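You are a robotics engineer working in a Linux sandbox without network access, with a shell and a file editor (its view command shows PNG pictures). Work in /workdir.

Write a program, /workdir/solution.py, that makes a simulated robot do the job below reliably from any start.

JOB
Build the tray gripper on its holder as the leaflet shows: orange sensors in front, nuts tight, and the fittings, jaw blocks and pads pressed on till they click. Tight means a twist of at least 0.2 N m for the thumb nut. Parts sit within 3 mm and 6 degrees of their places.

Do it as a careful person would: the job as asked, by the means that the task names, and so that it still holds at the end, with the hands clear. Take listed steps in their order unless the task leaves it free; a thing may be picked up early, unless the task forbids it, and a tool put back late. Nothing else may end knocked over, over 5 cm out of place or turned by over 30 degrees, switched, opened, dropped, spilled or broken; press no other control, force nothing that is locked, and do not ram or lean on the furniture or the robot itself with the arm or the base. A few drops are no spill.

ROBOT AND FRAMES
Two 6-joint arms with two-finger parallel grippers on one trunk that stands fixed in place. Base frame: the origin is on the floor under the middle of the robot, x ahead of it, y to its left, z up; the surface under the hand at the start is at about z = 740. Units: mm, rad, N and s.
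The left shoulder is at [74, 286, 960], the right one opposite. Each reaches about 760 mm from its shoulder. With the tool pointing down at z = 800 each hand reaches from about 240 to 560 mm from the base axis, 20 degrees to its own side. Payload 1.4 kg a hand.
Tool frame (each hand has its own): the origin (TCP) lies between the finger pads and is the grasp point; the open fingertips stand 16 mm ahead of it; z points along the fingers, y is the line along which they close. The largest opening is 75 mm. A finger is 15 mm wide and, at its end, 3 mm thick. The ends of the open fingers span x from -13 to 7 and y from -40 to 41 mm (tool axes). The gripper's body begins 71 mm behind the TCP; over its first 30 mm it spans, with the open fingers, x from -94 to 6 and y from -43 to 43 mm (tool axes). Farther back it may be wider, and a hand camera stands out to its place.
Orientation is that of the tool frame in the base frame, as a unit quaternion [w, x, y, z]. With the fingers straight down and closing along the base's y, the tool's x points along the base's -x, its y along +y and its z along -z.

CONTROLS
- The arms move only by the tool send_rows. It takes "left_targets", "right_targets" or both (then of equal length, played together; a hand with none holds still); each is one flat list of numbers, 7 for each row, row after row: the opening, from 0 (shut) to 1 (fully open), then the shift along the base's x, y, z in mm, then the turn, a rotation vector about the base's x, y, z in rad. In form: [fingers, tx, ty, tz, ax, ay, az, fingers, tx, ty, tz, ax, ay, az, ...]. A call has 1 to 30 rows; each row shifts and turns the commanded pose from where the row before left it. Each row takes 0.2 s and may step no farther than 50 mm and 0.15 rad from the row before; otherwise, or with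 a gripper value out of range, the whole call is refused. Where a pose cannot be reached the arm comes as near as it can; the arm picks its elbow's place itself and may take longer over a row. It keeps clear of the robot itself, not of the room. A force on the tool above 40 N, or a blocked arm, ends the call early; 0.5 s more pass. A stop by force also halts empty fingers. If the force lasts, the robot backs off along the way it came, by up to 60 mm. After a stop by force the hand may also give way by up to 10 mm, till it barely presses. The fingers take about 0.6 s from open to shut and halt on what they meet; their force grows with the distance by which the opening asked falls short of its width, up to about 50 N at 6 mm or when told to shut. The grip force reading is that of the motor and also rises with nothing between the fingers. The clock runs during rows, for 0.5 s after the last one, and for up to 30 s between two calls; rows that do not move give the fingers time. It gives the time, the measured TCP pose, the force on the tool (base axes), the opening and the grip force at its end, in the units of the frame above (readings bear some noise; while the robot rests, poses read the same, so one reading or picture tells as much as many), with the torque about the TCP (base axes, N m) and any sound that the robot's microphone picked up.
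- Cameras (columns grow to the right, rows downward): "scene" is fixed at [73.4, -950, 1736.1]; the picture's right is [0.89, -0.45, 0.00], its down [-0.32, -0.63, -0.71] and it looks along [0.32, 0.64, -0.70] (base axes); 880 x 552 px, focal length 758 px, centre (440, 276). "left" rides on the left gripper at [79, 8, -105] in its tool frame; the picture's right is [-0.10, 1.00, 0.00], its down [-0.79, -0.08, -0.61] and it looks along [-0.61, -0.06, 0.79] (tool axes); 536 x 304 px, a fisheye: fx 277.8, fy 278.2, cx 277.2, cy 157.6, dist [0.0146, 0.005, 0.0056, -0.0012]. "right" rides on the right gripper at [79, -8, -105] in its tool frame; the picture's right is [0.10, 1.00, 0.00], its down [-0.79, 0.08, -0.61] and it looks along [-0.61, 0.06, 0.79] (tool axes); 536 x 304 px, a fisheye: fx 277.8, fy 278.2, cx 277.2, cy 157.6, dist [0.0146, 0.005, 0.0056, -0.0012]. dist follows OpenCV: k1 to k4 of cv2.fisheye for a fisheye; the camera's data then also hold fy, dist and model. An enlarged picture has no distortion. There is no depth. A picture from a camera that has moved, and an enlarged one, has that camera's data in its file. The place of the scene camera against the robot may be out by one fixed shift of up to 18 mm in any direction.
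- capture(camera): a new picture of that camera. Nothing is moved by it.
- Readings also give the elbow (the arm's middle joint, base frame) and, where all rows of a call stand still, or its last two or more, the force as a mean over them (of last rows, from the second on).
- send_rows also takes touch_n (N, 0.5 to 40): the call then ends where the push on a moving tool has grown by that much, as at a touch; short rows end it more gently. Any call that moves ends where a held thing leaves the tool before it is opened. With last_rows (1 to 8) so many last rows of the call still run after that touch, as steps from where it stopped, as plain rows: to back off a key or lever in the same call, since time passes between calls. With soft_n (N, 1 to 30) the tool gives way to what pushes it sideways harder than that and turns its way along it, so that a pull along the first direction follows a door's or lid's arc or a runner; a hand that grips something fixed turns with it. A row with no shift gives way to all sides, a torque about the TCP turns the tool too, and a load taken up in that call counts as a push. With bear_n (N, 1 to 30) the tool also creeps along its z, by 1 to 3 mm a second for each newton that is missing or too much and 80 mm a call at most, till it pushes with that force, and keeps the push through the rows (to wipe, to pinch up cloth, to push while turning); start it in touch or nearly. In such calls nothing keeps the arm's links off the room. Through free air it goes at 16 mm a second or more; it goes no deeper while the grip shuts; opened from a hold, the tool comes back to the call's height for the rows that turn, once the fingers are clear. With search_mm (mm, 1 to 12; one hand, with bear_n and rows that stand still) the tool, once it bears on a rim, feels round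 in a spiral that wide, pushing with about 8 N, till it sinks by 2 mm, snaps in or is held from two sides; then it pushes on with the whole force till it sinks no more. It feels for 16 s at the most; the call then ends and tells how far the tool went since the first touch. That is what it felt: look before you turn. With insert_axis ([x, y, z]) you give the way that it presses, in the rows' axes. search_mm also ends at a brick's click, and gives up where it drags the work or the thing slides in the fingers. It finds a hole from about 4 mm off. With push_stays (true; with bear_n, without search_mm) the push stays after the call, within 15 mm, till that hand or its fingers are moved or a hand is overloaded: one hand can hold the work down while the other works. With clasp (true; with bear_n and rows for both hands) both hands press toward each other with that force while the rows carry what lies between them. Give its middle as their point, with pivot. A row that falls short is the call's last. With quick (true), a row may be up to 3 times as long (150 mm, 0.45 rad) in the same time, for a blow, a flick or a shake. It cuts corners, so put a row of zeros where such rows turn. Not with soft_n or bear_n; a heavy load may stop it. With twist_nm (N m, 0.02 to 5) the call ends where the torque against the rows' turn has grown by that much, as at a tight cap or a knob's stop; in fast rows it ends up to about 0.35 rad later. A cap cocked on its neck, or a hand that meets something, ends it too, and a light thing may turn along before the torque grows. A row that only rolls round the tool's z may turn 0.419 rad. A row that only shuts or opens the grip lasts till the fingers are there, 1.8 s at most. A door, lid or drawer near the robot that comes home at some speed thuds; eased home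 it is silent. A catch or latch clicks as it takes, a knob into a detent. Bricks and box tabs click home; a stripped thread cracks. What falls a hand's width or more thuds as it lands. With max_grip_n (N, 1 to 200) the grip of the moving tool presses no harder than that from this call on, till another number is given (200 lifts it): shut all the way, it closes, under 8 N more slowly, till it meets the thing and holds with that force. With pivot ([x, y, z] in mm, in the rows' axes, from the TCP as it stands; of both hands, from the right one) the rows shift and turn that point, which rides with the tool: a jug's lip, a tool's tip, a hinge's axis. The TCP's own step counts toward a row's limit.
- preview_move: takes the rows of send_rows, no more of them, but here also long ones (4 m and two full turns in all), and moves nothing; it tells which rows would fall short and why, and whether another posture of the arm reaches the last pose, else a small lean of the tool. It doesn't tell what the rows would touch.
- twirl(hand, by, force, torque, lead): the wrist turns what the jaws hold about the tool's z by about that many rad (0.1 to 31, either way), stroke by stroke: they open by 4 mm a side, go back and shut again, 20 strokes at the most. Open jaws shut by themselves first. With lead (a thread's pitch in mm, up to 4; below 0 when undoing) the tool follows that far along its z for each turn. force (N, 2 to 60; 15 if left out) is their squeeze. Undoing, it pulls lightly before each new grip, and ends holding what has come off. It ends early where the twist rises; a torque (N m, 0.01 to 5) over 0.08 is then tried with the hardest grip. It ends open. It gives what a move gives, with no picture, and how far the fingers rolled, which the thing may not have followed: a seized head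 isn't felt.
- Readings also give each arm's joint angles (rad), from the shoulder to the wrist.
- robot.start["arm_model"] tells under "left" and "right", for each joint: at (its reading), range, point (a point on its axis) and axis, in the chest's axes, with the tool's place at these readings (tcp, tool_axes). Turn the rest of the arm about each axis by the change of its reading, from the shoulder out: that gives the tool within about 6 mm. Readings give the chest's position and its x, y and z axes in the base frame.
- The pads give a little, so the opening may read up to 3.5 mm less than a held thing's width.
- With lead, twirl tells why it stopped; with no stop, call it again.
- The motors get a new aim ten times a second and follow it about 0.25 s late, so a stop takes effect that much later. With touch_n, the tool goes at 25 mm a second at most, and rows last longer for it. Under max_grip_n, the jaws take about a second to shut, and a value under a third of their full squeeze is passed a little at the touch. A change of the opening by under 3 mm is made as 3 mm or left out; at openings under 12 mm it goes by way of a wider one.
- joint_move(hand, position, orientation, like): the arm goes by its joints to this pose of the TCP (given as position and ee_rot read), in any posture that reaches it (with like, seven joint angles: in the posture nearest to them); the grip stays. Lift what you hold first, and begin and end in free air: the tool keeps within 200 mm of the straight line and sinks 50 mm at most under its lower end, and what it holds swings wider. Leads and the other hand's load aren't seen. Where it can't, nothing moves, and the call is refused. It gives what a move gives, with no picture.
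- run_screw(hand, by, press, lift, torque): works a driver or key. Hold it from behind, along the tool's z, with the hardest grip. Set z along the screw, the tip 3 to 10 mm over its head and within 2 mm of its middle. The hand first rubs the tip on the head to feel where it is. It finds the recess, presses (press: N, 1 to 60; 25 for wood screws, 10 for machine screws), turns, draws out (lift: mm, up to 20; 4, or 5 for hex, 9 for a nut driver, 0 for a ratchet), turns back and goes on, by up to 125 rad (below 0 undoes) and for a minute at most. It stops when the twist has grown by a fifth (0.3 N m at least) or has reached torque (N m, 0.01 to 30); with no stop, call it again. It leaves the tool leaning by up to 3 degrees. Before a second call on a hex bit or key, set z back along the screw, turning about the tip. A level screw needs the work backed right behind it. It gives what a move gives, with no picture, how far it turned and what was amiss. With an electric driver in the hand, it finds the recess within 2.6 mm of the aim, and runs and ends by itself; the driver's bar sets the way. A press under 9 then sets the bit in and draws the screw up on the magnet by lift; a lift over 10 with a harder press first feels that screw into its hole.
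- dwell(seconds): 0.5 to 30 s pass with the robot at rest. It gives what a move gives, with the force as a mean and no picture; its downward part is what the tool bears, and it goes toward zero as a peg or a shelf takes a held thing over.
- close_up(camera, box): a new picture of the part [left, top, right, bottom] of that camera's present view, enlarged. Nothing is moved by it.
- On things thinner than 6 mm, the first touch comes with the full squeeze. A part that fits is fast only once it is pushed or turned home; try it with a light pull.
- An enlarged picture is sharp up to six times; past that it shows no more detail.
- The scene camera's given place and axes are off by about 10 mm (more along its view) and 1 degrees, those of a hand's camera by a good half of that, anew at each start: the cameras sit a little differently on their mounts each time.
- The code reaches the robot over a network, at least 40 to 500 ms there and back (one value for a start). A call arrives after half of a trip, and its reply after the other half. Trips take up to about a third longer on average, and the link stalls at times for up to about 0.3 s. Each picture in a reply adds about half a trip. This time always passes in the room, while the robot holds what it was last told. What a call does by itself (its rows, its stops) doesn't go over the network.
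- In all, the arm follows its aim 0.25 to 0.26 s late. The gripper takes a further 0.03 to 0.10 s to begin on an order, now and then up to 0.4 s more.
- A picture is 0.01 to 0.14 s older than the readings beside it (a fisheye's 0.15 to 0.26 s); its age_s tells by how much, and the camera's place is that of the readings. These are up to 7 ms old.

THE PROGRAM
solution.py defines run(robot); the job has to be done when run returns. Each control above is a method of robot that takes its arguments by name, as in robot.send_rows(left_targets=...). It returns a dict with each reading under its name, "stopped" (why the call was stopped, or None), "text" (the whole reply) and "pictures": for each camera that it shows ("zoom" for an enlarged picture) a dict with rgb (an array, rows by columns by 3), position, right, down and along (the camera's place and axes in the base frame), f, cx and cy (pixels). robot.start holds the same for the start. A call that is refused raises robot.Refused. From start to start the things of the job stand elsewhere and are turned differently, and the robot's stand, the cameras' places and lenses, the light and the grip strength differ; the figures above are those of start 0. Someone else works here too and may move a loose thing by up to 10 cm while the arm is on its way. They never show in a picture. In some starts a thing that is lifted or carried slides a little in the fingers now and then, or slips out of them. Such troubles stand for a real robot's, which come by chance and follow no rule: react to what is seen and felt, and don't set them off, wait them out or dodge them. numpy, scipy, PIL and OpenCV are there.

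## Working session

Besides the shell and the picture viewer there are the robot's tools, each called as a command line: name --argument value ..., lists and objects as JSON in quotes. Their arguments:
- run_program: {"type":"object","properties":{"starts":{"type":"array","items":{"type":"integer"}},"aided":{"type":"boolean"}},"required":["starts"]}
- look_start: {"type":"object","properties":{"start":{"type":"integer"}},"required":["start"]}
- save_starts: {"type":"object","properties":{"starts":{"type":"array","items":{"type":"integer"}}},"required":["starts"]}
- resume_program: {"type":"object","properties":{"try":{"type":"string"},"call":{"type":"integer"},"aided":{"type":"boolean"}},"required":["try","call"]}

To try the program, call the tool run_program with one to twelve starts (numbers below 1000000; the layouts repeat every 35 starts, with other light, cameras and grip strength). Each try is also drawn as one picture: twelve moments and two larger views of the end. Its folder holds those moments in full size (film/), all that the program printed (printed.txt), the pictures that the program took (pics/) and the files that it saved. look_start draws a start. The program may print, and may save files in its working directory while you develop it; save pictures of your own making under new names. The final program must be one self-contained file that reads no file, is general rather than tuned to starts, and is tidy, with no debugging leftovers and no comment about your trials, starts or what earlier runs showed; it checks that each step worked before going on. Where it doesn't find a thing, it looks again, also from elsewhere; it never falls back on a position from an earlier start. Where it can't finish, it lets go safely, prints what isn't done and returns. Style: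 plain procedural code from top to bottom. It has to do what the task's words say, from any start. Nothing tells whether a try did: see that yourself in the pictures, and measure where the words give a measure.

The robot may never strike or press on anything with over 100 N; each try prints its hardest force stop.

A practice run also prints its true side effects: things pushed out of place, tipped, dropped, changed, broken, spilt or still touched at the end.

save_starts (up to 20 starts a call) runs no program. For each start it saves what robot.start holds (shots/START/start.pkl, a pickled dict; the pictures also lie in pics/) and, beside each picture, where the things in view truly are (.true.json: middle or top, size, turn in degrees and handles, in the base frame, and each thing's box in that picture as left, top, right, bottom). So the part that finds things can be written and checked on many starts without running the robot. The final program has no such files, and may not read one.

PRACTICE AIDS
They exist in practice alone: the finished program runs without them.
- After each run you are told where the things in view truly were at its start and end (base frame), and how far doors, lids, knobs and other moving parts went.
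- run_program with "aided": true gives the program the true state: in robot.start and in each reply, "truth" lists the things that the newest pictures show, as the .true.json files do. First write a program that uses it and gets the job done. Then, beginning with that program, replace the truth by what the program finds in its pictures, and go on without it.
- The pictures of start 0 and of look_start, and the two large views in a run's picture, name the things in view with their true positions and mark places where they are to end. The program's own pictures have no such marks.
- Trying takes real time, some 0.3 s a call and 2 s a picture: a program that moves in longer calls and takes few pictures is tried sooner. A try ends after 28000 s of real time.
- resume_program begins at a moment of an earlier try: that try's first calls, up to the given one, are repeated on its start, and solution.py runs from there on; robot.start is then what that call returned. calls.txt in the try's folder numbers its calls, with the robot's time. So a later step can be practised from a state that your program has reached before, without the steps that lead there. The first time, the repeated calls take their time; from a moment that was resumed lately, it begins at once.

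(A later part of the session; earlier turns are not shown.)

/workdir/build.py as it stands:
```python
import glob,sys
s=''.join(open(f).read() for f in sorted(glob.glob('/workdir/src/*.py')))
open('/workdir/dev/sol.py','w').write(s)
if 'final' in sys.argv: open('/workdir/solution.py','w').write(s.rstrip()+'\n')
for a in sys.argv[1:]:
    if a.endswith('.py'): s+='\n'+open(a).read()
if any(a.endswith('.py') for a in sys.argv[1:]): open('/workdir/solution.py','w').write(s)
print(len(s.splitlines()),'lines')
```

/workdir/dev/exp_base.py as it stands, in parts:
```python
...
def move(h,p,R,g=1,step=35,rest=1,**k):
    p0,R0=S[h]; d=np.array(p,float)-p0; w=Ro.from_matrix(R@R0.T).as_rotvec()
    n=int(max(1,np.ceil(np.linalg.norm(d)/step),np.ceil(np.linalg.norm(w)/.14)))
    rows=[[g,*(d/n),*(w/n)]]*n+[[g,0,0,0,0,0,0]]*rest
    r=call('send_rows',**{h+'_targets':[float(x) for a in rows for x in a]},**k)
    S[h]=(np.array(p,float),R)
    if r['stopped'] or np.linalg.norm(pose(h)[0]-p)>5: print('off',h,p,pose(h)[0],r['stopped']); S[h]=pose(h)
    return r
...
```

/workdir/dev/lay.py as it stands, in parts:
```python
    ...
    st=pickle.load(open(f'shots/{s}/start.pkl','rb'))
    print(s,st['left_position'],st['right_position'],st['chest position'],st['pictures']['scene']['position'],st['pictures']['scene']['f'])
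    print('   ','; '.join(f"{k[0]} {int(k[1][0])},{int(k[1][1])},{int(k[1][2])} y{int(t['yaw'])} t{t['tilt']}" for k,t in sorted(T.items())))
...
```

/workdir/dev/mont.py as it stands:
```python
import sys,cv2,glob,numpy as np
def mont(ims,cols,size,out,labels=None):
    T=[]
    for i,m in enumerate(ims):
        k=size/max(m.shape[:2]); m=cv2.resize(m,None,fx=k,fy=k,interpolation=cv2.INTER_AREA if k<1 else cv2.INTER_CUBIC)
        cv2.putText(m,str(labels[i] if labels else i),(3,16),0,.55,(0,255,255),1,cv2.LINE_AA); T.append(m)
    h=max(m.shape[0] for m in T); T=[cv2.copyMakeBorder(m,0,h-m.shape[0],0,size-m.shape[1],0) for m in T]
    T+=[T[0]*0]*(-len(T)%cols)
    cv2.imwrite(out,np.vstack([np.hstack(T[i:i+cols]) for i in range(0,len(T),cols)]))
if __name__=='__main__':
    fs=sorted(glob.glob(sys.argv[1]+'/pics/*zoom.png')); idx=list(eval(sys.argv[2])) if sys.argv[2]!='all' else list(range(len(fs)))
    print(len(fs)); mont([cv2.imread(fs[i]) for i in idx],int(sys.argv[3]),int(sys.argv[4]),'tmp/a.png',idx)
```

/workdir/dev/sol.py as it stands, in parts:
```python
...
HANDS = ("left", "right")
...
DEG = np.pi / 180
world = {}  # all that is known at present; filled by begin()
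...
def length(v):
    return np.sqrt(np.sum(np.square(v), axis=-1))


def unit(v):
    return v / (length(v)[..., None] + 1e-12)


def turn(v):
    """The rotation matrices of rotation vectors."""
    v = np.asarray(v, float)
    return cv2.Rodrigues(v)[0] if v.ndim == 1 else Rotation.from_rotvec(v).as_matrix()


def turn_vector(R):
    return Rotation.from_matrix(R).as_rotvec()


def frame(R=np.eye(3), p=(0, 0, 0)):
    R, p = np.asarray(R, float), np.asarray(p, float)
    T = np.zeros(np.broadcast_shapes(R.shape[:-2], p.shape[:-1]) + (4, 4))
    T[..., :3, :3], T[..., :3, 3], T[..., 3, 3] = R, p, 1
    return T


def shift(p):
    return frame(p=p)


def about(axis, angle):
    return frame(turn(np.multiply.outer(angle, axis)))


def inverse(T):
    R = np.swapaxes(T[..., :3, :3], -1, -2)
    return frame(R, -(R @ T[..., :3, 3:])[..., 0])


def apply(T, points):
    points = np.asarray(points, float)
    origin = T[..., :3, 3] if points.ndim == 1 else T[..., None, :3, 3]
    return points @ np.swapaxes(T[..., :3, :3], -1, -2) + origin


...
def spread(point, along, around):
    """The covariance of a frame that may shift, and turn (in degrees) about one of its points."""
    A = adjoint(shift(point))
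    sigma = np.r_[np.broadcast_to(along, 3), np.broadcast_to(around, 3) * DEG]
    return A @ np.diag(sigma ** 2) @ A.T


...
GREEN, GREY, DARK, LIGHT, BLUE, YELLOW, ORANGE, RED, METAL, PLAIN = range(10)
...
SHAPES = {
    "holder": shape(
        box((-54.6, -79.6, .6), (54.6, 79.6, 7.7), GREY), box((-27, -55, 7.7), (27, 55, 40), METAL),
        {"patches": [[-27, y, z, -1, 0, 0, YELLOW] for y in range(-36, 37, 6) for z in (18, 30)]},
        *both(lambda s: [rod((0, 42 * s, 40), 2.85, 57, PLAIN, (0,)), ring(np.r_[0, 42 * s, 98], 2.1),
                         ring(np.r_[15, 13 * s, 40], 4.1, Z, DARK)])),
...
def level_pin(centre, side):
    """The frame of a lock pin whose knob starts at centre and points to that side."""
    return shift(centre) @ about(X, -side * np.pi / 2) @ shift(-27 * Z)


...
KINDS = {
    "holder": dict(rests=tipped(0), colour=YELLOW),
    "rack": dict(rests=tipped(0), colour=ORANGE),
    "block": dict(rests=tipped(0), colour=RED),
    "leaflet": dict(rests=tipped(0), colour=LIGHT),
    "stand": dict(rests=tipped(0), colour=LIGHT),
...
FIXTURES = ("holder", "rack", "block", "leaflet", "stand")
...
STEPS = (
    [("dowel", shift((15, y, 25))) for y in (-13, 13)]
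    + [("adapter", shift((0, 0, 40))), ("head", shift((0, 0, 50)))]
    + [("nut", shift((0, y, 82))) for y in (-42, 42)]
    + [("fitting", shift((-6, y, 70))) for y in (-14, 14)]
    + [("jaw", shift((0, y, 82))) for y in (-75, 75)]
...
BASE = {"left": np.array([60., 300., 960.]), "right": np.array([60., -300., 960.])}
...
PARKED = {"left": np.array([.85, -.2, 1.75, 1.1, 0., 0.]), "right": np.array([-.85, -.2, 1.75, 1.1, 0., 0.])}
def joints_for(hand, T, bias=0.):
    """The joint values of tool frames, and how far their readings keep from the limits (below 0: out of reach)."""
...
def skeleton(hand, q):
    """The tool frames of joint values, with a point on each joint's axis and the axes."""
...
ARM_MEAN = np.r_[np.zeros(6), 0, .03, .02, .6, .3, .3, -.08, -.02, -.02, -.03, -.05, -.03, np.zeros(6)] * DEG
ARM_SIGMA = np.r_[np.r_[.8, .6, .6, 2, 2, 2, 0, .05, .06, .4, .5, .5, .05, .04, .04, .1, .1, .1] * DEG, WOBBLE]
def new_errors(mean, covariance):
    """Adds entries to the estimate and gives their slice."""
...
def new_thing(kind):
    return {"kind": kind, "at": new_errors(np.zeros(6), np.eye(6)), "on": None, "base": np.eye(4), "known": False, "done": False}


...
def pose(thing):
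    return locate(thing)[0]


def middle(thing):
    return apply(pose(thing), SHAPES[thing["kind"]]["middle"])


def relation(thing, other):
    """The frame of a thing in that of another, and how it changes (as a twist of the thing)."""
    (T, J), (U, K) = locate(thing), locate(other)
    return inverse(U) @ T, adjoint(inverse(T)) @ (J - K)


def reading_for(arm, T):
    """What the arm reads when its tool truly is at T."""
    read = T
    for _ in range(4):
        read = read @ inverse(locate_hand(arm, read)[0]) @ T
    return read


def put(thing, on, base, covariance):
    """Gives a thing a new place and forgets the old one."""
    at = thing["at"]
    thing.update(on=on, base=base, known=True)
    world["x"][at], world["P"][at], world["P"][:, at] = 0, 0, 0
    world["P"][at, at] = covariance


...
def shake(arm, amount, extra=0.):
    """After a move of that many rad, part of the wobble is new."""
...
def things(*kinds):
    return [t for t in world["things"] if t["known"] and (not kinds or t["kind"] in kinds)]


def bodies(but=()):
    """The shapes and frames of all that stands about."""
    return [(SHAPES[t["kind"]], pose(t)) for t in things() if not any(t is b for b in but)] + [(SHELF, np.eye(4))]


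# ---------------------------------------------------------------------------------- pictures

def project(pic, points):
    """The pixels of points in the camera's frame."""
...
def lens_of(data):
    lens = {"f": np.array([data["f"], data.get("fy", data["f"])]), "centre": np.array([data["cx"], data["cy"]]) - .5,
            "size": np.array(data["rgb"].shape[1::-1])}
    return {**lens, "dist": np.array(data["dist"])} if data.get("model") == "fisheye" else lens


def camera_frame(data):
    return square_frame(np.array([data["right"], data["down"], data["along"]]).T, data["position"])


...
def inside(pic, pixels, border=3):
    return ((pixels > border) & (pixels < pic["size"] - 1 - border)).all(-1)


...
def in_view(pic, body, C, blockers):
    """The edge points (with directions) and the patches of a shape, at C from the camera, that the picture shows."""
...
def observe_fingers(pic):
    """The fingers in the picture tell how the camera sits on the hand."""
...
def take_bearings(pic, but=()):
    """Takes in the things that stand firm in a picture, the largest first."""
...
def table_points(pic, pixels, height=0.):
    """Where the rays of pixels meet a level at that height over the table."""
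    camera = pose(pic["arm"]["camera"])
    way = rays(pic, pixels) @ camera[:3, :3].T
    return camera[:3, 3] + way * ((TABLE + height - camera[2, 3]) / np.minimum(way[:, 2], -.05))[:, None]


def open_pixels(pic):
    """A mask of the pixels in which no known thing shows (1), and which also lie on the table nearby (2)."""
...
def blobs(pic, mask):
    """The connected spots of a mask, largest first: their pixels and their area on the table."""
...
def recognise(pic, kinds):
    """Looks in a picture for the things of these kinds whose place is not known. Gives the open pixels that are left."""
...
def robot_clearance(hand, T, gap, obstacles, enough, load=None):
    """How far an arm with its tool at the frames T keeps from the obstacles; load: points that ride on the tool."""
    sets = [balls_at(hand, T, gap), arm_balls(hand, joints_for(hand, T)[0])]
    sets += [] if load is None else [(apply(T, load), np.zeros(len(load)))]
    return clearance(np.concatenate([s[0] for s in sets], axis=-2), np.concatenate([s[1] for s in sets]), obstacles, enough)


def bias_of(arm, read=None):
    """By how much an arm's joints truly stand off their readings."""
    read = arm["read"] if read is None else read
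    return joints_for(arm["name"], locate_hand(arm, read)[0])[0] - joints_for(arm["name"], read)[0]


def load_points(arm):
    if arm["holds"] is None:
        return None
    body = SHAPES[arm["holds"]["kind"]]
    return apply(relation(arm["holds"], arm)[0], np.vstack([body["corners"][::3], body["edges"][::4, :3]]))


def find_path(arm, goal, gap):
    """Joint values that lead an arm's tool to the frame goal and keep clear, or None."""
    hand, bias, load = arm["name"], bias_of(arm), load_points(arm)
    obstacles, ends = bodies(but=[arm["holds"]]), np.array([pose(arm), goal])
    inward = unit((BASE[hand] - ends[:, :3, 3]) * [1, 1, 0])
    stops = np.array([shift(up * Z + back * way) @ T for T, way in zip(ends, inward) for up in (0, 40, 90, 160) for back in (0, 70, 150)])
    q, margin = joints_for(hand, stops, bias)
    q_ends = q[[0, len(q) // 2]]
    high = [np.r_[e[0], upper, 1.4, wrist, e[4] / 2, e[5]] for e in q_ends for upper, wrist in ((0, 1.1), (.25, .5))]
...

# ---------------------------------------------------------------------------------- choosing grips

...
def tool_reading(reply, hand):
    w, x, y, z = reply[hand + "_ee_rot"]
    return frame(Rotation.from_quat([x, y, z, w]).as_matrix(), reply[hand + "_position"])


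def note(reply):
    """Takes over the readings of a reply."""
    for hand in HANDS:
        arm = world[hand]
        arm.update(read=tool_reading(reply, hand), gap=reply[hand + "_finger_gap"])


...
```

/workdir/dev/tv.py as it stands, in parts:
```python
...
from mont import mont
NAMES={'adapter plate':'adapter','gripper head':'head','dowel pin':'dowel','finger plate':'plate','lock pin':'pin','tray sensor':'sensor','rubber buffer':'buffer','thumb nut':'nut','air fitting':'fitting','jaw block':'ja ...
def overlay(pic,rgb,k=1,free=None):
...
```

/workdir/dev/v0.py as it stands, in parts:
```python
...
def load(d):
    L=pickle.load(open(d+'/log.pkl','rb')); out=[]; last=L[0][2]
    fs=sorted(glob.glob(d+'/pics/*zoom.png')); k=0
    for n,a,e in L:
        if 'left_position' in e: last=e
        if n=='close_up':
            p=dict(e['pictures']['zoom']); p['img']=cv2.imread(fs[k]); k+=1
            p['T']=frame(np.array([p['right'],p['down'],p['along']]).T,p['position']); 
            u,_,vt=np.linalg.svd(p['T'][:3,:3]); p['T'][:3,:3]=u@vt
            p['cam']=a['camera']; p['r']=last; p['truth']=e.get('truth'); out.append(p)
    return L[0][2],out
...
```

View /workdir/tmp/leaf.png

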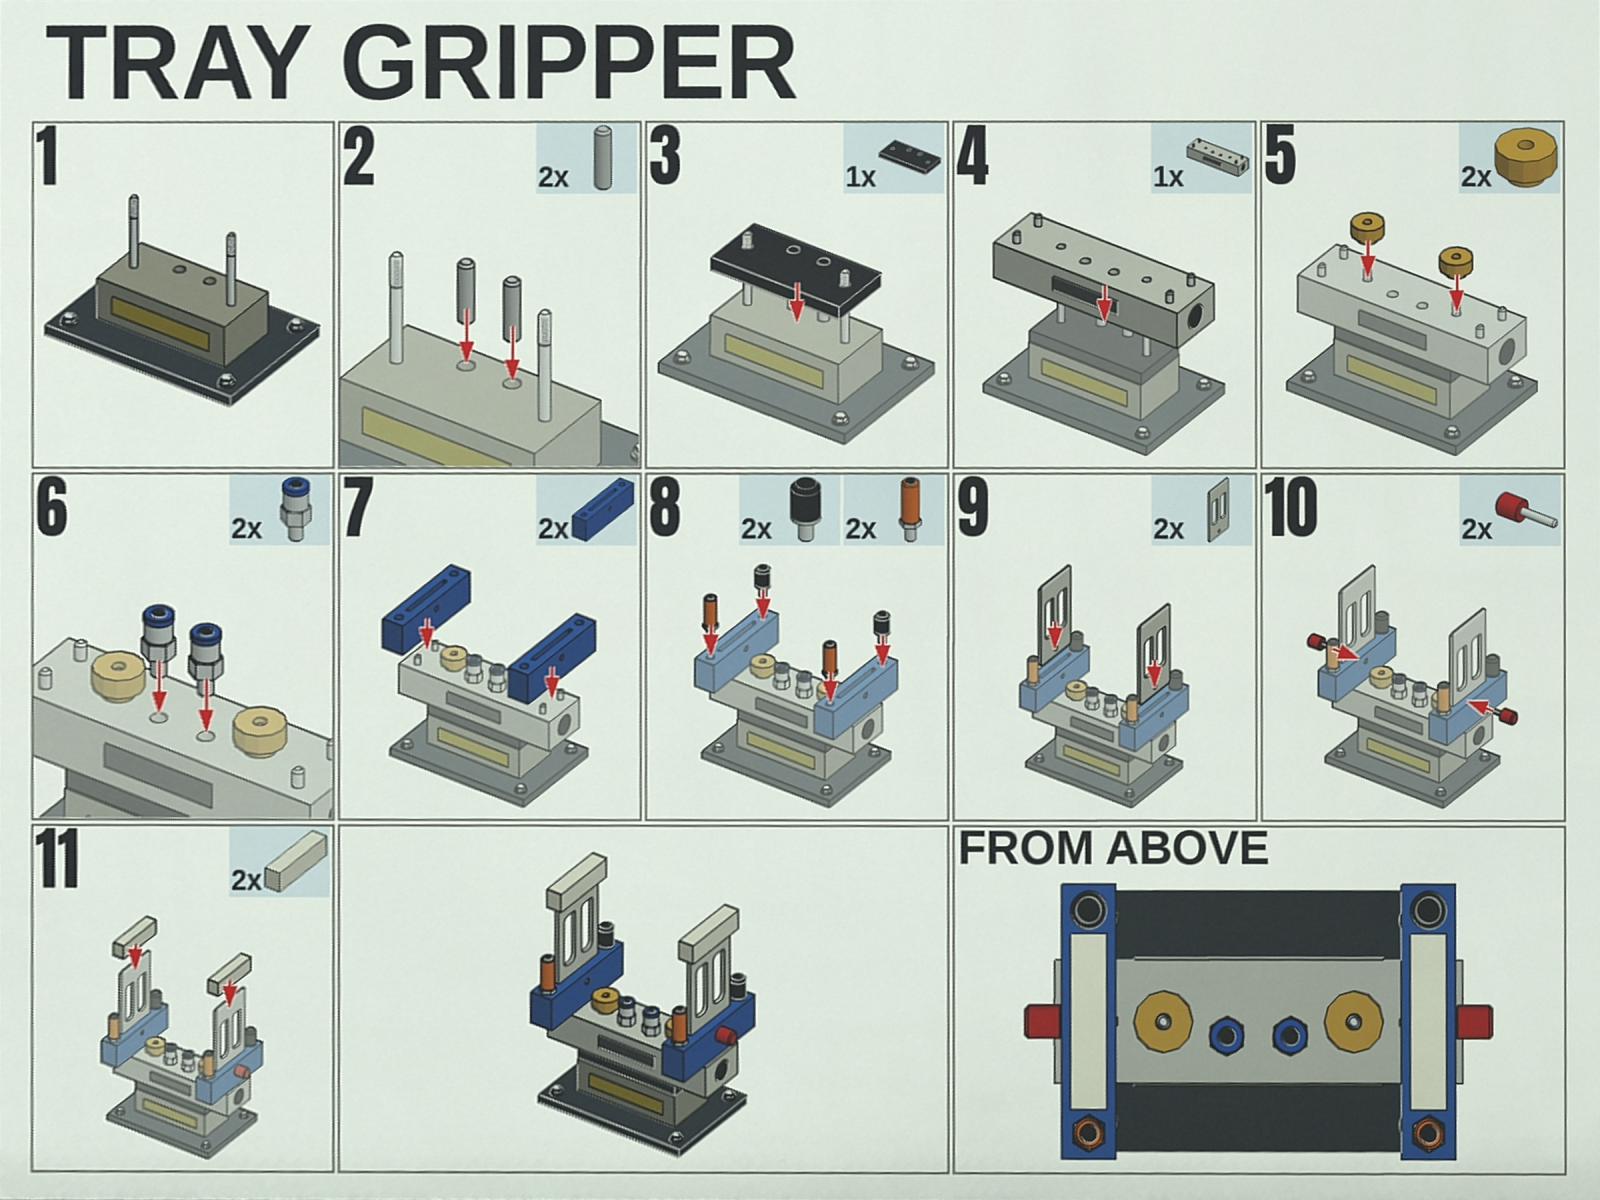

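View /workdir/start0/pics/000_scene.png

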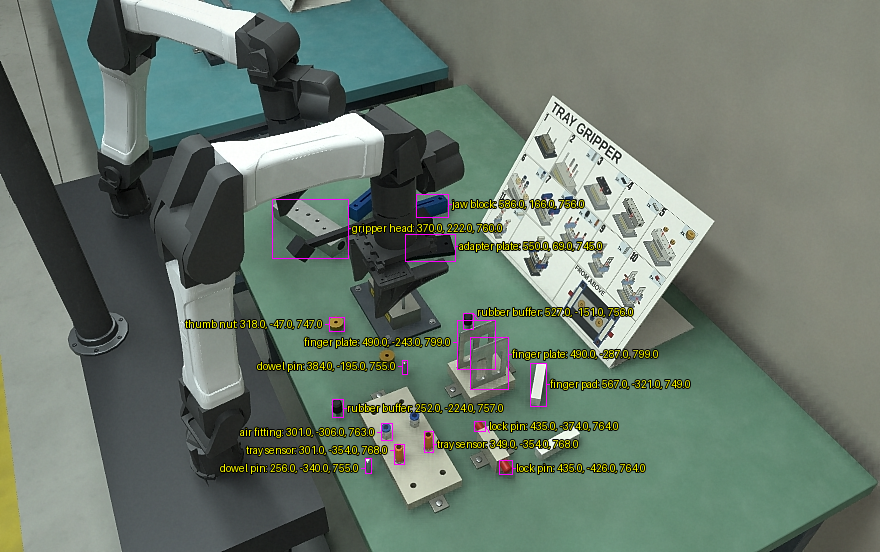

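```bash
cd /workdir; cat > src/70_motion.py <<'EOF'
# ---------------------------------------------------------------------------------- moving

def tool_reading(reply, hand):
    w, x, y, z = reply[hand + "_ee_rot"]
    return frame(Rotation.from_quat([x, y, z, w]).as_matrix(), reply[hand + "_position"])


def note(reply):
    """Takes over the readings of a reply."""
    for hand in HANDS:
        arm = world[hand]
        arm.update(read=tool_reading(reply, hand), gap=reply[hand + "_finger_gap"], force=np.array(reply[hand + "_force"]))
        if arm["holds"] and arm["gap"] < arm["width"] - 5:
            arm["holds"].update(known=False, on=None)
            arm["holds"] = None
        if arm["holds"]:
            arm["gap"] = max(arm["gap"], arm["width"])
    world["clicks"] += reply["text"].count("click")


def send(arm, frames=(), rest=1, **options):
    """Sends the tool through frames, given as it would read them, and lets it rest. Gives the last reply."""
    hand, frames = arm["name"], np.array([arm["read"], *frames])
    steps = [np.r_[b[:3, 3] - a[:3, 3], turn_vector(b[:3, :3] @ a[:3, :3].T)] for a, b in zip(frames, frames[1:])]
    rows = [[arm["opening"], *map(float, step)] for step in steps + [np.zeros(6)] * rest]
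    for i in range(0, len(rows), 30):
        reply = world["robot"].send_rows(**{hand + "_targets": sum(rows[i:i + 30], [])}, **options)
        note(reply)
        if reply["stopped"]:
            break
    q = joints_for(hand, frames if len(frames) > 1 and not reply["stopped"] else np.array([frames[0], arm["read"]]))[0]
    for change in np.diff(q, axis=0):
        arm["lag"] = np.clip(arm["lag"] + change / .0016, -1, 1)
    shake(arm, np.abs(q[-1] - q[0]).max(), .02)
    return reply


def set_jaws(arm, gap):
    arm["opening"] = float(gap) / 75
    return send(arm)


def glide(arm, goal, pace=14., **options):
    """Moves the tool straight to a frame, by that many mm a row."""
    start, end = arm["read"], reading_for(arm, goal)
    way, spin = end[:3, 3] - start[:3, 3], turn_vector(end[:3, :3] @ start[:3, :3].T)
    count = int(max(length(way) / pace, length(spin) / .08)) + 1
    shares = np.arange(1., count + 1)[:, None] / count
    return send(arm, frame(turn(shares * spin) @ start[:3, :3], start[:3, 3] + shares * way), **options)


def miss(arm, goal, point=16 * Z):
    """How far a point of the tool is from where it would be with the tool at goal, and the angle between the two."""
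    T = pose(arm)
    return length(apply(T, point) - apply(goal, point)), length(turn_vector(T[:3, :3].T @ goal[:3, :3]))


def creep(arm, goal, within, point=16 * Z):
    """Glides to a frame, and goes on correcting while the joints' friction leaves it off."""
    for _ in range(3):
        distance, angle = miss(arm, goal, point)
        if distance < within and angle < within * DEG or glide(arm, goal)["stopped"]:
            break
    return miss(arm, goal, point)[0] < 3 * within


def follow(arm, path):
    """Goes along true joint values, more slowly round their corners."""
    hand, q = arm["name"], [path[0]]
    for a, b in zip(path, path[1:]):
        T = skeleton(hand, np.linspace(a, b, 41))[0]
        turns = length(turn_vector(T[1:, :3, :3] @ np.swapaxes(T[:-1, :3, :3], 1, 2)))
        way = np.r_[0, np.cumsum(np.maximum(length(np.diff(T[:, :3, 3], axis=0)) / 44, turns / .13))]
        spent = np.r_[0, np.cumsum(np.diff(way) / np.minimum(.4 + .6 * np.minimum(way[1:], way[-1] - way[:-1]), 1))]
        q += list(np.linspace(a, b, 41)[0] + np.outer(
            np.interp(np.linspace(0, spent[-1], int(spent[-1]) + 2)[1:], spent, np.linspace(0, 1, 41)), b - a))
    biases = np.linspace(bias_of(arm), bias_of(arm, reading_for(arm, skeleton(hand, path[-1])[0])), len(q))
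    return not send(arm, skeleton(hand, np.array(q) - biases)[0][1:], rest=2)["stopped"]


def travel(arm, goal, gap=None):
    """Takes the tool to a frame on a free way, with the other arm parked. Opens empty fingers to gap on the way."""
    other = world[HANDS[arm["name"] == "left"]]
    if not other["parked"] and goal is not None:
        travel(other, None)
    arm["parked"] = goal is None
    goal = skeleton(arm["name"], PARKED[arm["name"]])[0] if goal is None else goal
    load = arm["holds"]
    if gap is not None:
        arm["opening"] = float(gap) / 75
    for _ in range(2):
        path = find_path(arm, goal, max(arm["gap"], gap or 0))
        if path is None or arm["holds"] is not load:
            return False
        if follow(arm, path) and miss(arm, goal)[0] < 6:
            return arm["holds"] is load
    return False


# ---------------------------------------------------------------------------------- looking

def snap(arm, pixels=None, least=45):
    """A picture of an arm's camera: the whole view, or a close-up that takes in these pixels of it."""
    robot, hand = world["robot"], arm["name"]
    world["pictures"] += 1
    if pixels is None:
        return read_picture(arm, robot.capture(camera=hand)["pictures"][hand])
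    size = arm["lens"]["size"]
    low, high = np.clip(pixels.min(0), 0, size), np.clip(pixels.max(0), 0, size)
    half = int(np.clip((high - low).max() / 2 + 8, least, size[1] / 2))
    centre = np.clip((low + high) / 2, half, size - half).astype(int)
    return read_picture(arm, robot.close_up(camera=hand, box=np.r_[centre - half, centre + half].tolist())["pictures"]["zoom"])


def look_at(arm, points, but=(), least=70):
    """A close-up of points in the base frame, with the bearings that it gives taken in."""
    pic = snap(arm, project(arm["lens"], apply(inverse(pose(arm["camera"])), points)), least)
    if not arm["holds"]:
        observe_fingers(pic)
    take_bearings(pic, but)
    return pic


def corners_of(thing):
    return apply(pose(thing), SHAPES[thing["kind"]]["corners"])


def missing():
    """The kinds of which some thing's place is not known, those that are easily told first."""
    return [kind for kind in KINDS if any(t["kind"] == kind and not t["known"] for t in world["things"])]


def inspect(arm, pic):
    """Recognises the fixtures in a whole view, and loose parts in close-ups of the spots that are left."""
    observe_fingers(pic)
    take_bearings(pic)
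    free = recognise(pic, [kind for kind in missing() if kind in FIXTURES])
    eye = pose(arm["camera"])[:3, 3]
    for pixels, _ in blobs(pic, (free > 1) & (pic["colours"][0][..., GREEN] == 0))[:14]:
        distance = length(table_points(pic, pixels).mean(0) - eye)
        if not missing() or distance > 480 or (free[tuple(pixels.astype(int).T[::-1])] > 0).mean() < .4:
            continue
        close = snap(arm, pixels, int(np.clip(18000 / distance, 45, 70)))
        take_bearings(close)
        recognise(close, missing())
        free = open_pixels(pic)


def viewpoints():
    """Tool frames, high over the table, from which the cameras see all of it."""
    rows = ((270, 990, 0), (400, 975, 12), (500, 955, 28))
    order = ((0, 170), (0, 420), (1, 420), (1, 170), (2, 170), (2, 420))
    return [(world[hand], shift((rows[i][0], side * y, rows[i][1])) @ about(Y, (180 - rows[i][2]) * DEG))
            for hand, side in (("right", -1), ("left", 1)) for i, y in order]


def survey():
    """Looks over the table until the place of every thing is known."""
    for arm, T in viewpoints():
        if missing() and travel(arm, T, 75):
            inspect(arm, snap(arm))


EOF
cat > src/90_run.py <<'EOF'
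# ---------------------------------------------------------------------------------- the job

def begin(robot):
    """Sets up the estimate from the first readings and pictures."""
    world.clear()
    world.update(robot=robot, x=np.zeros(0), P=np.zeros((0, 0)), random=np.random.default_rng(0), pictures=0, clicks=0, grips={})
    for hand in HANDS:
        world[hand] = {"kind": "hand", "name": hand, "at": new_errors(ARM_MEAN, np.diag(ARM_SIGMA ** 2)), "holds": None,
                       "lag": np.zeros(6), "green": np.array([-.25, -.16, 4.6]), "opening": 1., "parked": False}
    note(robot.start)
    for hand in HANDS:
        arm, data = world[hand], robot.start["pictures"][hand]
        arm.update(camera=new_thing("camera"), lens=lens_of(data))
        put(arm["camera"], arm, inverse(arm["read"]) @ camera_frame(data), spread(np.zeros(3), 5, .6))
    world["things"] = [new_thing(kind) for kind in FIXTURES + tuple(step[0] for step in STEPS)]
    for hand in HANDS:
        pic = read_picture(world[hand], robot.start["pictures"][hand])
        observe_fingers(pic)
        take_bearings(pic)
        recognise(pic, FIXTURES)


def build():
    survey()


def run(robot):
    begin(robot)
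    build()
EOF
cat > dev/hook.py <<'EOF'
# ---- dev hook
import os,pickle,time,json,traceback,sys
NAMES={'adapter plate':'adapter','gripper head':'head','dowel pin':'dowel','finger plate':'plate','lock pin':'pin','tray sensor':'sensor','rubber buffer':'buffer','thumb nut':'nut','air fitting':'fitting','jaw block':'jaw','finger pad':'pad'}
np.set_printoptions(precision=2,suppress=True,linewidth=200)
D=dict(calls=0,t0=time.time(),pic=None,key=None,truth={},clock=0,depth=0,n=0)
_log=open('log.txt','w',buffering=1)
def L(*a): print(f"{time.time()-D['t0']:6.1f} c{D['calls']}"+' '*(1+D['depth']),*a,file=_log)
def _key(r): return 'k%.1f_%d_%d'%(r['clock'],sum(r['left_position'])*10,sum(r['right_position'])*10)
def overlay(pic,rgb):
    im=cv2.convertScaleAbs(np.asarray(rgb)[...,::-1].copy(),alpha=1.25)
    for t in things()+[pic['arm']]:
        body=pic['hand'] if t['kind']=='hand' else SHAPES[t['kind']]
        C=relation(t,pic['arm']['camera'])[0]
        if not inside(pic,project(pic,apply(C,body['edges'][::3,:3]))).any(): continue
        p,d,_=in_view(pic,body,C,bodies(but=[t]))
        col=(0,0,255) if t.get('seen')==world['pictures'] else (0,255,255)
        for a in project(pic,apply(C,p)): cv2.circle(im,tuple(int(v) for v in a*16),14,col,-1,cv2.LINE_AA,4)
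    return im
def flush():
    if D['pic'] is not None:
        pic,rgb,n=D['pic'];D['pic']=None;os.makedirs('ov',exist_ok=True)
        cv2.imwrite('ov/%03d.jpg'%n,overlay(pic,rgb),[1,88])
def desc(T): return f"{T[:3,3].round(1)} yaw{np.arctan2(T[1,0],T[0,0])/DEG:.1f} tilt{np.arccos(np.clip(T[2,2],-1,1))/DEG:.1f}"
class Rob:
    def __init__(s,r): s.r=r;s.start=r.start;s.Refused=r.Refused
    def __getattr__(s,name):
        def f(**k):
            flush();r=getattr(s.r,name)(**k);D['calls']+=1
            for t in r.get('truth') or []: D['truth'].setdefault(NAMES.get(t['name'],t['name']),{})[tuple(t.get('centre',()))]=t
            D['last']=r
            if 'clock' in r:
                D['key']=_key(r);D['keycall']=D['calls'];D['clock']=r['clock']
                h=k.get('hand') or ('left' if 'left_targets' in k else 'right');rows=np.reshape(k.get(h+'_targets',np.zeros(7)),(-1,7))
                opt={a:(np.round(b,2).tolist() if isinstance(b,list) else b) for a,b in k.items() if 'targets' not in a}
                known=('left_','right_','clock','chest','stopped','text','pictures','truth')
                extra={a:b for a,b in r.items() if not a.startswith(known)}
                L(name[:5],h[0],f"n{len(rows)} o{rows[0,0]*75:.0f}",rows[:,1:4].sum(0).round(1),opt or '','->',f"t{r['clock']:.1f}",r[h+'_position'],'F',r[h+'_force'],'T',r[h+'_torque'],'gap',r[h+'_finger_gap'],r[h+'_gripper_force'],r['stopped'] or '',extra or '')
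                tx=[l for l in r['text'].split('\n') if l.strip() and not l.startswith(('left_','right_','clock','chest'))]
                if tx and (opt or r['stopped'] or len(tx)>1): L('   TEXT',' | '.join(tx)[:500])
            return r
        return f
_rp=read_picture
def read_picture(arm,data):
    flush();pic=_rp(arm,data);D['n']+=1;D['pic']=(pic,data['rgb'],D['n']);L('PIC',D['n'],arm['name'][0],'fish' if 'dist' in pic else 'zoom f%.0f'%pic['f'][0])
    if os.path.exists('/workdir/dev/KEEP'):
        os.makedirs('st',exist_ok=True);pickle.dump((_state(),arm['name'],{k:v for k,v in data.items() if k!='rgb'},cv2.imencode('.png',np.asarray(data['rgb']))[1]),open('st/%03d.pkl'%D['n'],'wb'))
    return pic
_tf=try_fit
def try_fit(pic,thing,extra=0.,body=None):
    f=_tf(pic,thing,extra,body)
    if f:
        C=relation(thing,pic['arm']['camera'])[0];m=SHAPES[thing['kind']]['middle'];d=pose(pic['arm']['camera'])[:3,:3]@(apply(f['C'],m)-apply(C,m))
        L('   fit',thing['kind'],'wide' if np.any(extra) else '',f"n{f['count']} e{f['edges']:.2f} c{f['colours']:.2f} s{f['surprise']:.1f}",d.round(1),f"{length(turn_vector(C[:3,:3].T@f['C'][:3,:3]))/DEG:.1f}deg")
    return f
def _state():
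    w={k:v for k,v in world.items() if k not in('robot','grips')};w['P']=w['P'].copy();return w
def _short(a):
    if isinstance(a,dict): return a.get('name') or a.get('kind') or ('leg' if 'grip' in a else 'pic')
    if isinstance(a,np.ndarray): return desc(a) if a.shape==(4,4) else a.round(2) if a.size<7 else 'arr'
    return round(a,2) if isinstance(a,float) else a if isinstance(a,(int,str,bool,type(None),np.bool_)) else type(a).__name__
def trace(name,snap=False,after=None):
    g=globals()
    if name not in g: return
    f=g[name]
    def w(*a,**k):
        if snap and D['key']:
            os.makedirs('/workdir/snaps',exist_ok=True);pickle.dump(_state(),open(f"/workdir/snaps/{D['key']}.pkl",'wb'));L('SNAP call',D['keycall'])
        L('>',name,*[_short(x) for x in a]);D['depth']+=1
        try: r=f(*a,**k)
        finally: D['depth']-=1
        L('<',name,_short(r),after(r,*a) if after else '');return r
    g[name]=w
trace('settle',after=lambda r,p,t,f:f"{desc(pose(t))} mid {middle(t).round(1)} n{f['count']} e{f['edges']:.2f} c{f['colours']:.2f} sc{f['scale']:.2f}")
for _n in('survey','travel','take','set_down','install','insert','seated','tighten','press_home','put_away','let_go','find_again'): trace(_n)
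trace('fit_part',True)
trace('plan',after=lambda r,t,*a:f"{middle(t).round()} "+(f"cost{r['cost']:.1f} {r['arm']['name']} w{r['width']} final{r['final']} {desc(r['target'])}" if r else ''))
def report():
    for t in things():
        tr=D['truth'].get(t['kind']);m=middle(t)
        if tr:
            c=min(tr,key=lambda c:length(m-c));L('TRUTH',t['kind'],desc(pose(t)),'err',(m-c).round(1),'true',c,tr[c].get('yaw'),tr[c].get('tilt'))
        else: L('EST',t['kind'],desc(pose(t)))
    L('missing',missing());print('missing',missing())
def main(): build()
def run(robot):
    rob=Rob(robot)
    try:
        if robot.start.get('clock',0)>0:
            world.clear();world.update(pickle.load(open(f"/workdir/snaps/{_key(robot.start)}.pkl",'rb')),robot=rob,grips={});note(robot.start);D['key']=_key(robot.start);D['keycall']=0
        else: begin(rob)
        main()
    except Exception: L(traceback.format_exc());print(traceback.format_exc()[-900:])
    flush();report();print('real %.0f s, clock %.0f, calls %d, pics %d'%(time.time()-D['t0'],D['clock'],D['calls'],D['n']))
EOF
cat > dev/ov.py <<'EOF'
# python3 dev/ov.py RUN "idx" cols size [raw]
import sys,cv2,glob,os
sys.path.insert(0,'/workdir/dev')
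from mont import mont
run=glob.glob('/workdir/runs/'+sys.argv[1]+'*')[0]
fs={int(os.path.basename(f)[:3]):f for f in glob.glob(run+'/ov/*.jpg')}
idx=sorted(fs) if sys.argv[2]=='all' else [i for i in eval(sys.argv[2]) if i in fs]
mont([cv2.imread(fs[i]) for i in idx],int(sys.argv[3]),int(sys.argv[4]),'/workdir/tmp/a.png',idx)
EOF
python3 - <<'EOF'
import re
p='/workdir/src/60_plan.py';s=open(p).read()
old=s[s.index('def find_path'):s.index('# ---------------------------------------------------------------------------------- choosing grips')]
new='''def shortest_route(costs):
    """The cheapest chain of stops from stop 0 to stop 1, or None."""
    best, before = costs[0].copy(), np.zeros(len(costs), int)
    for _ in range(4):
        through = best[:, None] + costs
        before = np.where(through.min(0) < best - 1e-9, through.argmin(0), before)
        best = np.minimum(best, through.min(0))
    route = [1]
    while route[0]:
        route.insert(0, before[route[0]])
    return route if np.isfinite(best[1]) else None


def find_path(arm, goal, gap):
    """Joint values that lead an arm's tool to the frame goal and keep clear, or None."""
    hand, load = arm["name"], load_points(arm)
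    obstacles, ends = bodies(but=[arm["holds"]]), np.array([pose(arm), goal])
    inward = unit((BASE[hand] - ends[:, :3, 3]) * [1, 1, 0])
    stops = [shift(up * Z + back * way) @ T for T, way in zip(ends, inward) for up in (0, 40, 90, 160) for back in (0, 70, 150) if up or back]
    stops += [shift(up * Z) @ T @ shift(-45 * Z) for T in ends for up in (0, 50)]
    q_ends, (q, margin) = joints_for(hand, ends)[0], joints_for(hand, np.array(stops), bias_of(arm))
    high = [np.r_[e[0], upper, 1.4, wrist, e[4] / 2, e[5]] for e in q_ends for upper, wrist in ((0, 1.1), (.25, .5))]
    q = np.vstack([q_ends, q[margin > 0], high])
    tips = skeleton(hand, q)[0][:, :3, 3]
    tight = robot_clearance(hand, ends, gap, obstacles, 14, load) - 1
    for ample, growth in ((13, .2), (8, .05), (3, 0)):
        costs, checked = np.maximum(length(tips[:, None] - tips) / 300, np.abs(q[:, None] - q).max(-1) * .9) + .15, set()
        while (route := shortest_route(costs)) and len(checked) < 240:
            legs = [leg for leg in zip(route, route[1:]) if leg not in checked]
            if not legs:
                return q[route]
            for i, j in legs:
                T = skeleton(hand, np.linspace(q[i], q[j], int(costs[i, j] * 30) + 2))[0]
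                needed = np.minimum(ample, (tight + growth * length(T[:, None, :3, 3] - tips[:2])).min(1))
                if (robot_clearance(hand, T, gap, obstacles, 14, load) < needed).any():
                    costs[i, j] = costs[j, i] = np.inf
                checked |= {(i, j), (j, i)}
    return None


'''
s=s.replace(old,new);open(p,'w').write(s)
EOF
touch dev/KEEP; python3 build.py dev/hook.py; cd dev; python3 - <<'EOF'
from sol import *
np.set_printoptions(precision=2,suppress=True)
for h in HANDS:
    print(skeleton(h,PARKED[h])[0])
world.update(left='left',right='right')
for h,T in viewpoints(): print(h,T[:3,3],joints_for(h,T))
EOF
```

```text
1550 lines
[[ -0.64  -0.75   0.16 216.58]
 [ -0.73   0.66   0.19 478.24]
 [ -0.25   0.    -0.97 980.37]
 [  0.     0.     0.     1.  ]]
[[  -0.64    0.75    0.16  216.58]
 [   0.73    0.66   -0.19 -478.24]
 [  -0.25    0.     -0.97  980.37]
 [   0.      0.      0.      1.  ]]
right [ 270. -170.  990.] (array([ 0.47,  0.05,  1.5 ,  1.36, -0.  ,  0.47]), np.float64(0.1131892582377676))
right [ 270. -420.  990.] (array([-0.44,  0.03,  1.51,  1.36,  0.  , -0.44]), np.float64(0.1138969387955302))
right [ 400. -420.  975.] (array([-0.33,  0.31,  1.22,  1.16,  0.07, -0.33]), np.float64(0.3051966207816257))
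right [ 400. -170.  975.] (array([ 0.36,  0.33,  1.21,  1.17, -0.07,  0.35]), np.float64(0.2986595498333735))
right [ 500. -170.  955.] (array([ 0.31,  0.45,  1.15,  0.83, -0.15,  0.28]), np.float64(0.6432537699007486))
right [ 500. -420.  955.] (array([-0.29,  0.44,  1.17,  0.82,  0.14, -0.26]), np.float64(0.6523991421417084))
left [270. 170. 990.] (array([-0.47,  0.05,  1.5 ,  1.36,  0.  , -0.47]), np.float64(0.1131892582377676))
left [270. 420. 990.] (array([ 0.44,  0.03,  1.51,  1.36, -0.  ,  0.44]), np.float64(0.1138969387955302))
left [400. 420. 975.] (array([ 0.33,  0.31,  1.22,  1.16, -0.07,  0.33]), np.float64(0.3051966207816257))
left [400. 170. 975.] (array([-0.36,  0.33,  1.21,  1.17,  0.07, -0.35]), np.float64(0.2986595498333735))
left [500. 170. 955.] (array([-0.31,  0.45,  1.15,  0.83,  0.15, -0.28]), np.float64(0.6432537699007486))
left [500. 420. 955.] (array([ 0.29,  0.44,  1.17,  0.82, -0.14,  0.26]), np.float64(0.6523991421417084))
```

run_program --starts '[0,9]' --aided true

```text
start 0: the program ran to its end; ended at 56 s after 37 calls; force stops 0; side effects: none; picture: runs/007_start0/film.png
truly, at the start (base frame, mm): adapter plate middle [550.0, 69.0, 745.0], turned 164.0 degrees; gripper head middle [370.0, 222.0, 760.0], turned 110.0 degrees; dowel pin middle [256.0, -340.0, 755.0], turned 124.0 degrees; finger plate middle [490.0, -243.0, 799.0], turned -90.0 degrees; lock pin middle [435.0, -374.0, 764.0], turned 90.0 degrees; tray sensor middle [301.0, -354.0, 768.0], turned -90.0 degrees; rubber buffer middle [252.0, -224.0, 757.0], turned -43.0 degrees; dowel pin middle [384.0, -195.0, 755.0], turned 56.0 degrees; finger plate middle [490.0, -287.0, 799.0], turned -90.0 degrees; lock pin middle [435.0, -426.0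, 764.0], turned 90.0 degrees; tray sensor middle [349.0, -354.0, 768.0], turned -90.0 degrees; rubber buffer middle [527.0, -151.0, 756.0], turned -81.0 degrees; thumb nut middle [318.0, -47.0, 747.0], turned -47.0 degrees; air fitting middle [301.0, -306.0, 763.0], turned -90.0 degrees; jaw block middle [586.0, 166.0, 756.0], turned -90.0 degrees; finger pad middle [567.0, -321.0, 749.0], turned 140.0 degrees
truly, at the end (base frame, mm): adapter plate middle [550.0, 69.0, 745.0], turned 164.0 degrees; gripper head middle [370.0, 222.0, 760.0], turned 110.0 degrees; dowel pin middle [256.0, -340.0, 755.0], turned 124.0 degrees; finger plate middle [490.0, -243.0, 799.0], turned -90.0 degrees; lock pin middle [435.0, -374.0, 764.0], turned 90.0 degrees; tray sensor middle [301.0, -354.0, 768.0], turned -90.0 degrees; rubber buffer middle [252.0, -224.0, 757.0], turned -43.0 degrees; dowel pin middle [384.0, -195.0, 755.0], turned 56.0 degrees; finger plate middle [490.0, -287.0, 799.0], turned -90.0 degrees; lock pin middle [435.0, -426.0, 764.0], turned 90.0 degrees; tray sensor middle [349.0, -354.0, 768.0], turned -90.0 degrees; rubber buffer middle [527.0, -151.0, 756.0], turned -81.0 degrees; air fitting middle [301.0, -306.0, 763.0], turned -90.0 degrees; jaw block middle [586.0, 166.0, 756.0], turned -90.0 degrees; finger pad middle [567.0, -321.0, 749.0], turned 140.0 degrees; thumb nut middle [368.0, -158.0, 747.0], turned 107.0 degrees
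missing ['leaflet']
real 98 s, clock 56, calls 37, pics 25

start 9: the program ran to its end; ended at 66 s after 43 calls; force stops 0; side effects: none; picture: runs/007_start9/film.png
truly, at the start (base frame, mm): adapter plate middle [561.0, 116.0, 745.0], turned -67.0 degrees; gripper head middle [386.0, 232.0, 760.0], turned 88.0 degrees; dowel pin middle [316.0, -486.0, 755.0], turned -33.0 degrees; finger plate middle [490.0, -193.0, 799.0], turned -90.0 degrees; lock pin middle [435.0, -324.0, 764.0], turned 90.0 degrees; tray sensor middle [301.0, -304.0, 768.0], turned -90.0 degrees; rubber buffer middle [236.0, -314.0, 757.0], turned -18.0 degrees; dowel pin middle [517.0, -90.0, 755.0], turned 99.0 degrees; finger plate middle [490.0, -236.0, 799.0], turned -90.0 degrees; lock pin middle [435.0, -376.0, 764.0], turned 90.0 degrees; tray sensor middle [349.0, -304.0, 768.0], turned -90.0 degrees; rubber buffer middle [317.0, -158.0, 751.0], turned -179.0 degrees; thumb nut middle [265.0, 10.0, 747.0], turned 63.0 degrees; air fitting middle [301.0, -256.0, 763.0], turned -90.0 degrees; jaw block middle [492.0, 214.0, 756.0], turned -96.0 degrees; finger pad middle [613.0, -213.0, 749.0], turned -4.0 degrees
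truly, at the end (base frame, mm): adapter plate middle [561.0, 116.0, 745.0], turned -67.0 degrees; gripper head middle [386.0, 232.0, 760.0], turned 88.0 degrees; dowel pin middle [316.0, -486.0, 755.0], turned -33.0 degrees; finger plate middle [490.0, -193.0, 799.0], turned -90.0 degrees; lock pin middle [435.0, -324.0, 764.0], turned 90.0 degrees; tray sensor middle [301.0, -304.0, 768.0], turned -90.0 degrees; rubber buffer middle [236.0, -314.0, 757.0], turned -18.0 degrees; dowel pin middle [517.0, -90.0, 755.0], turned 99.0 degrees; finger plate middle [490.0, -236.0, 799.0], turned -90.0 degrees; lock pin middle [435.0, -376.0, 764.0], turned 90.0 degrees; tray sensor middle [349.0, -304.0, 768.0], turned -90.0 degrees; rubber buffer middle [317.0, -158.0, 751.0], turned -179.0 degrees; thumb nut middle [265.0, 10.0, 747.0], turned 63.0 degrees; air fitting middle [301.0, -256.0, 763.0], turned -90.0 degrees; jaw block middle [492.0, 214.0, 756.0], turned -96.0 degrees; finger pad middle [613.0, -213.0, 749.0], turned -4.0 degrees
missing ['leaflet']
real 111 s, clock 64, calls 43, pics 31
```

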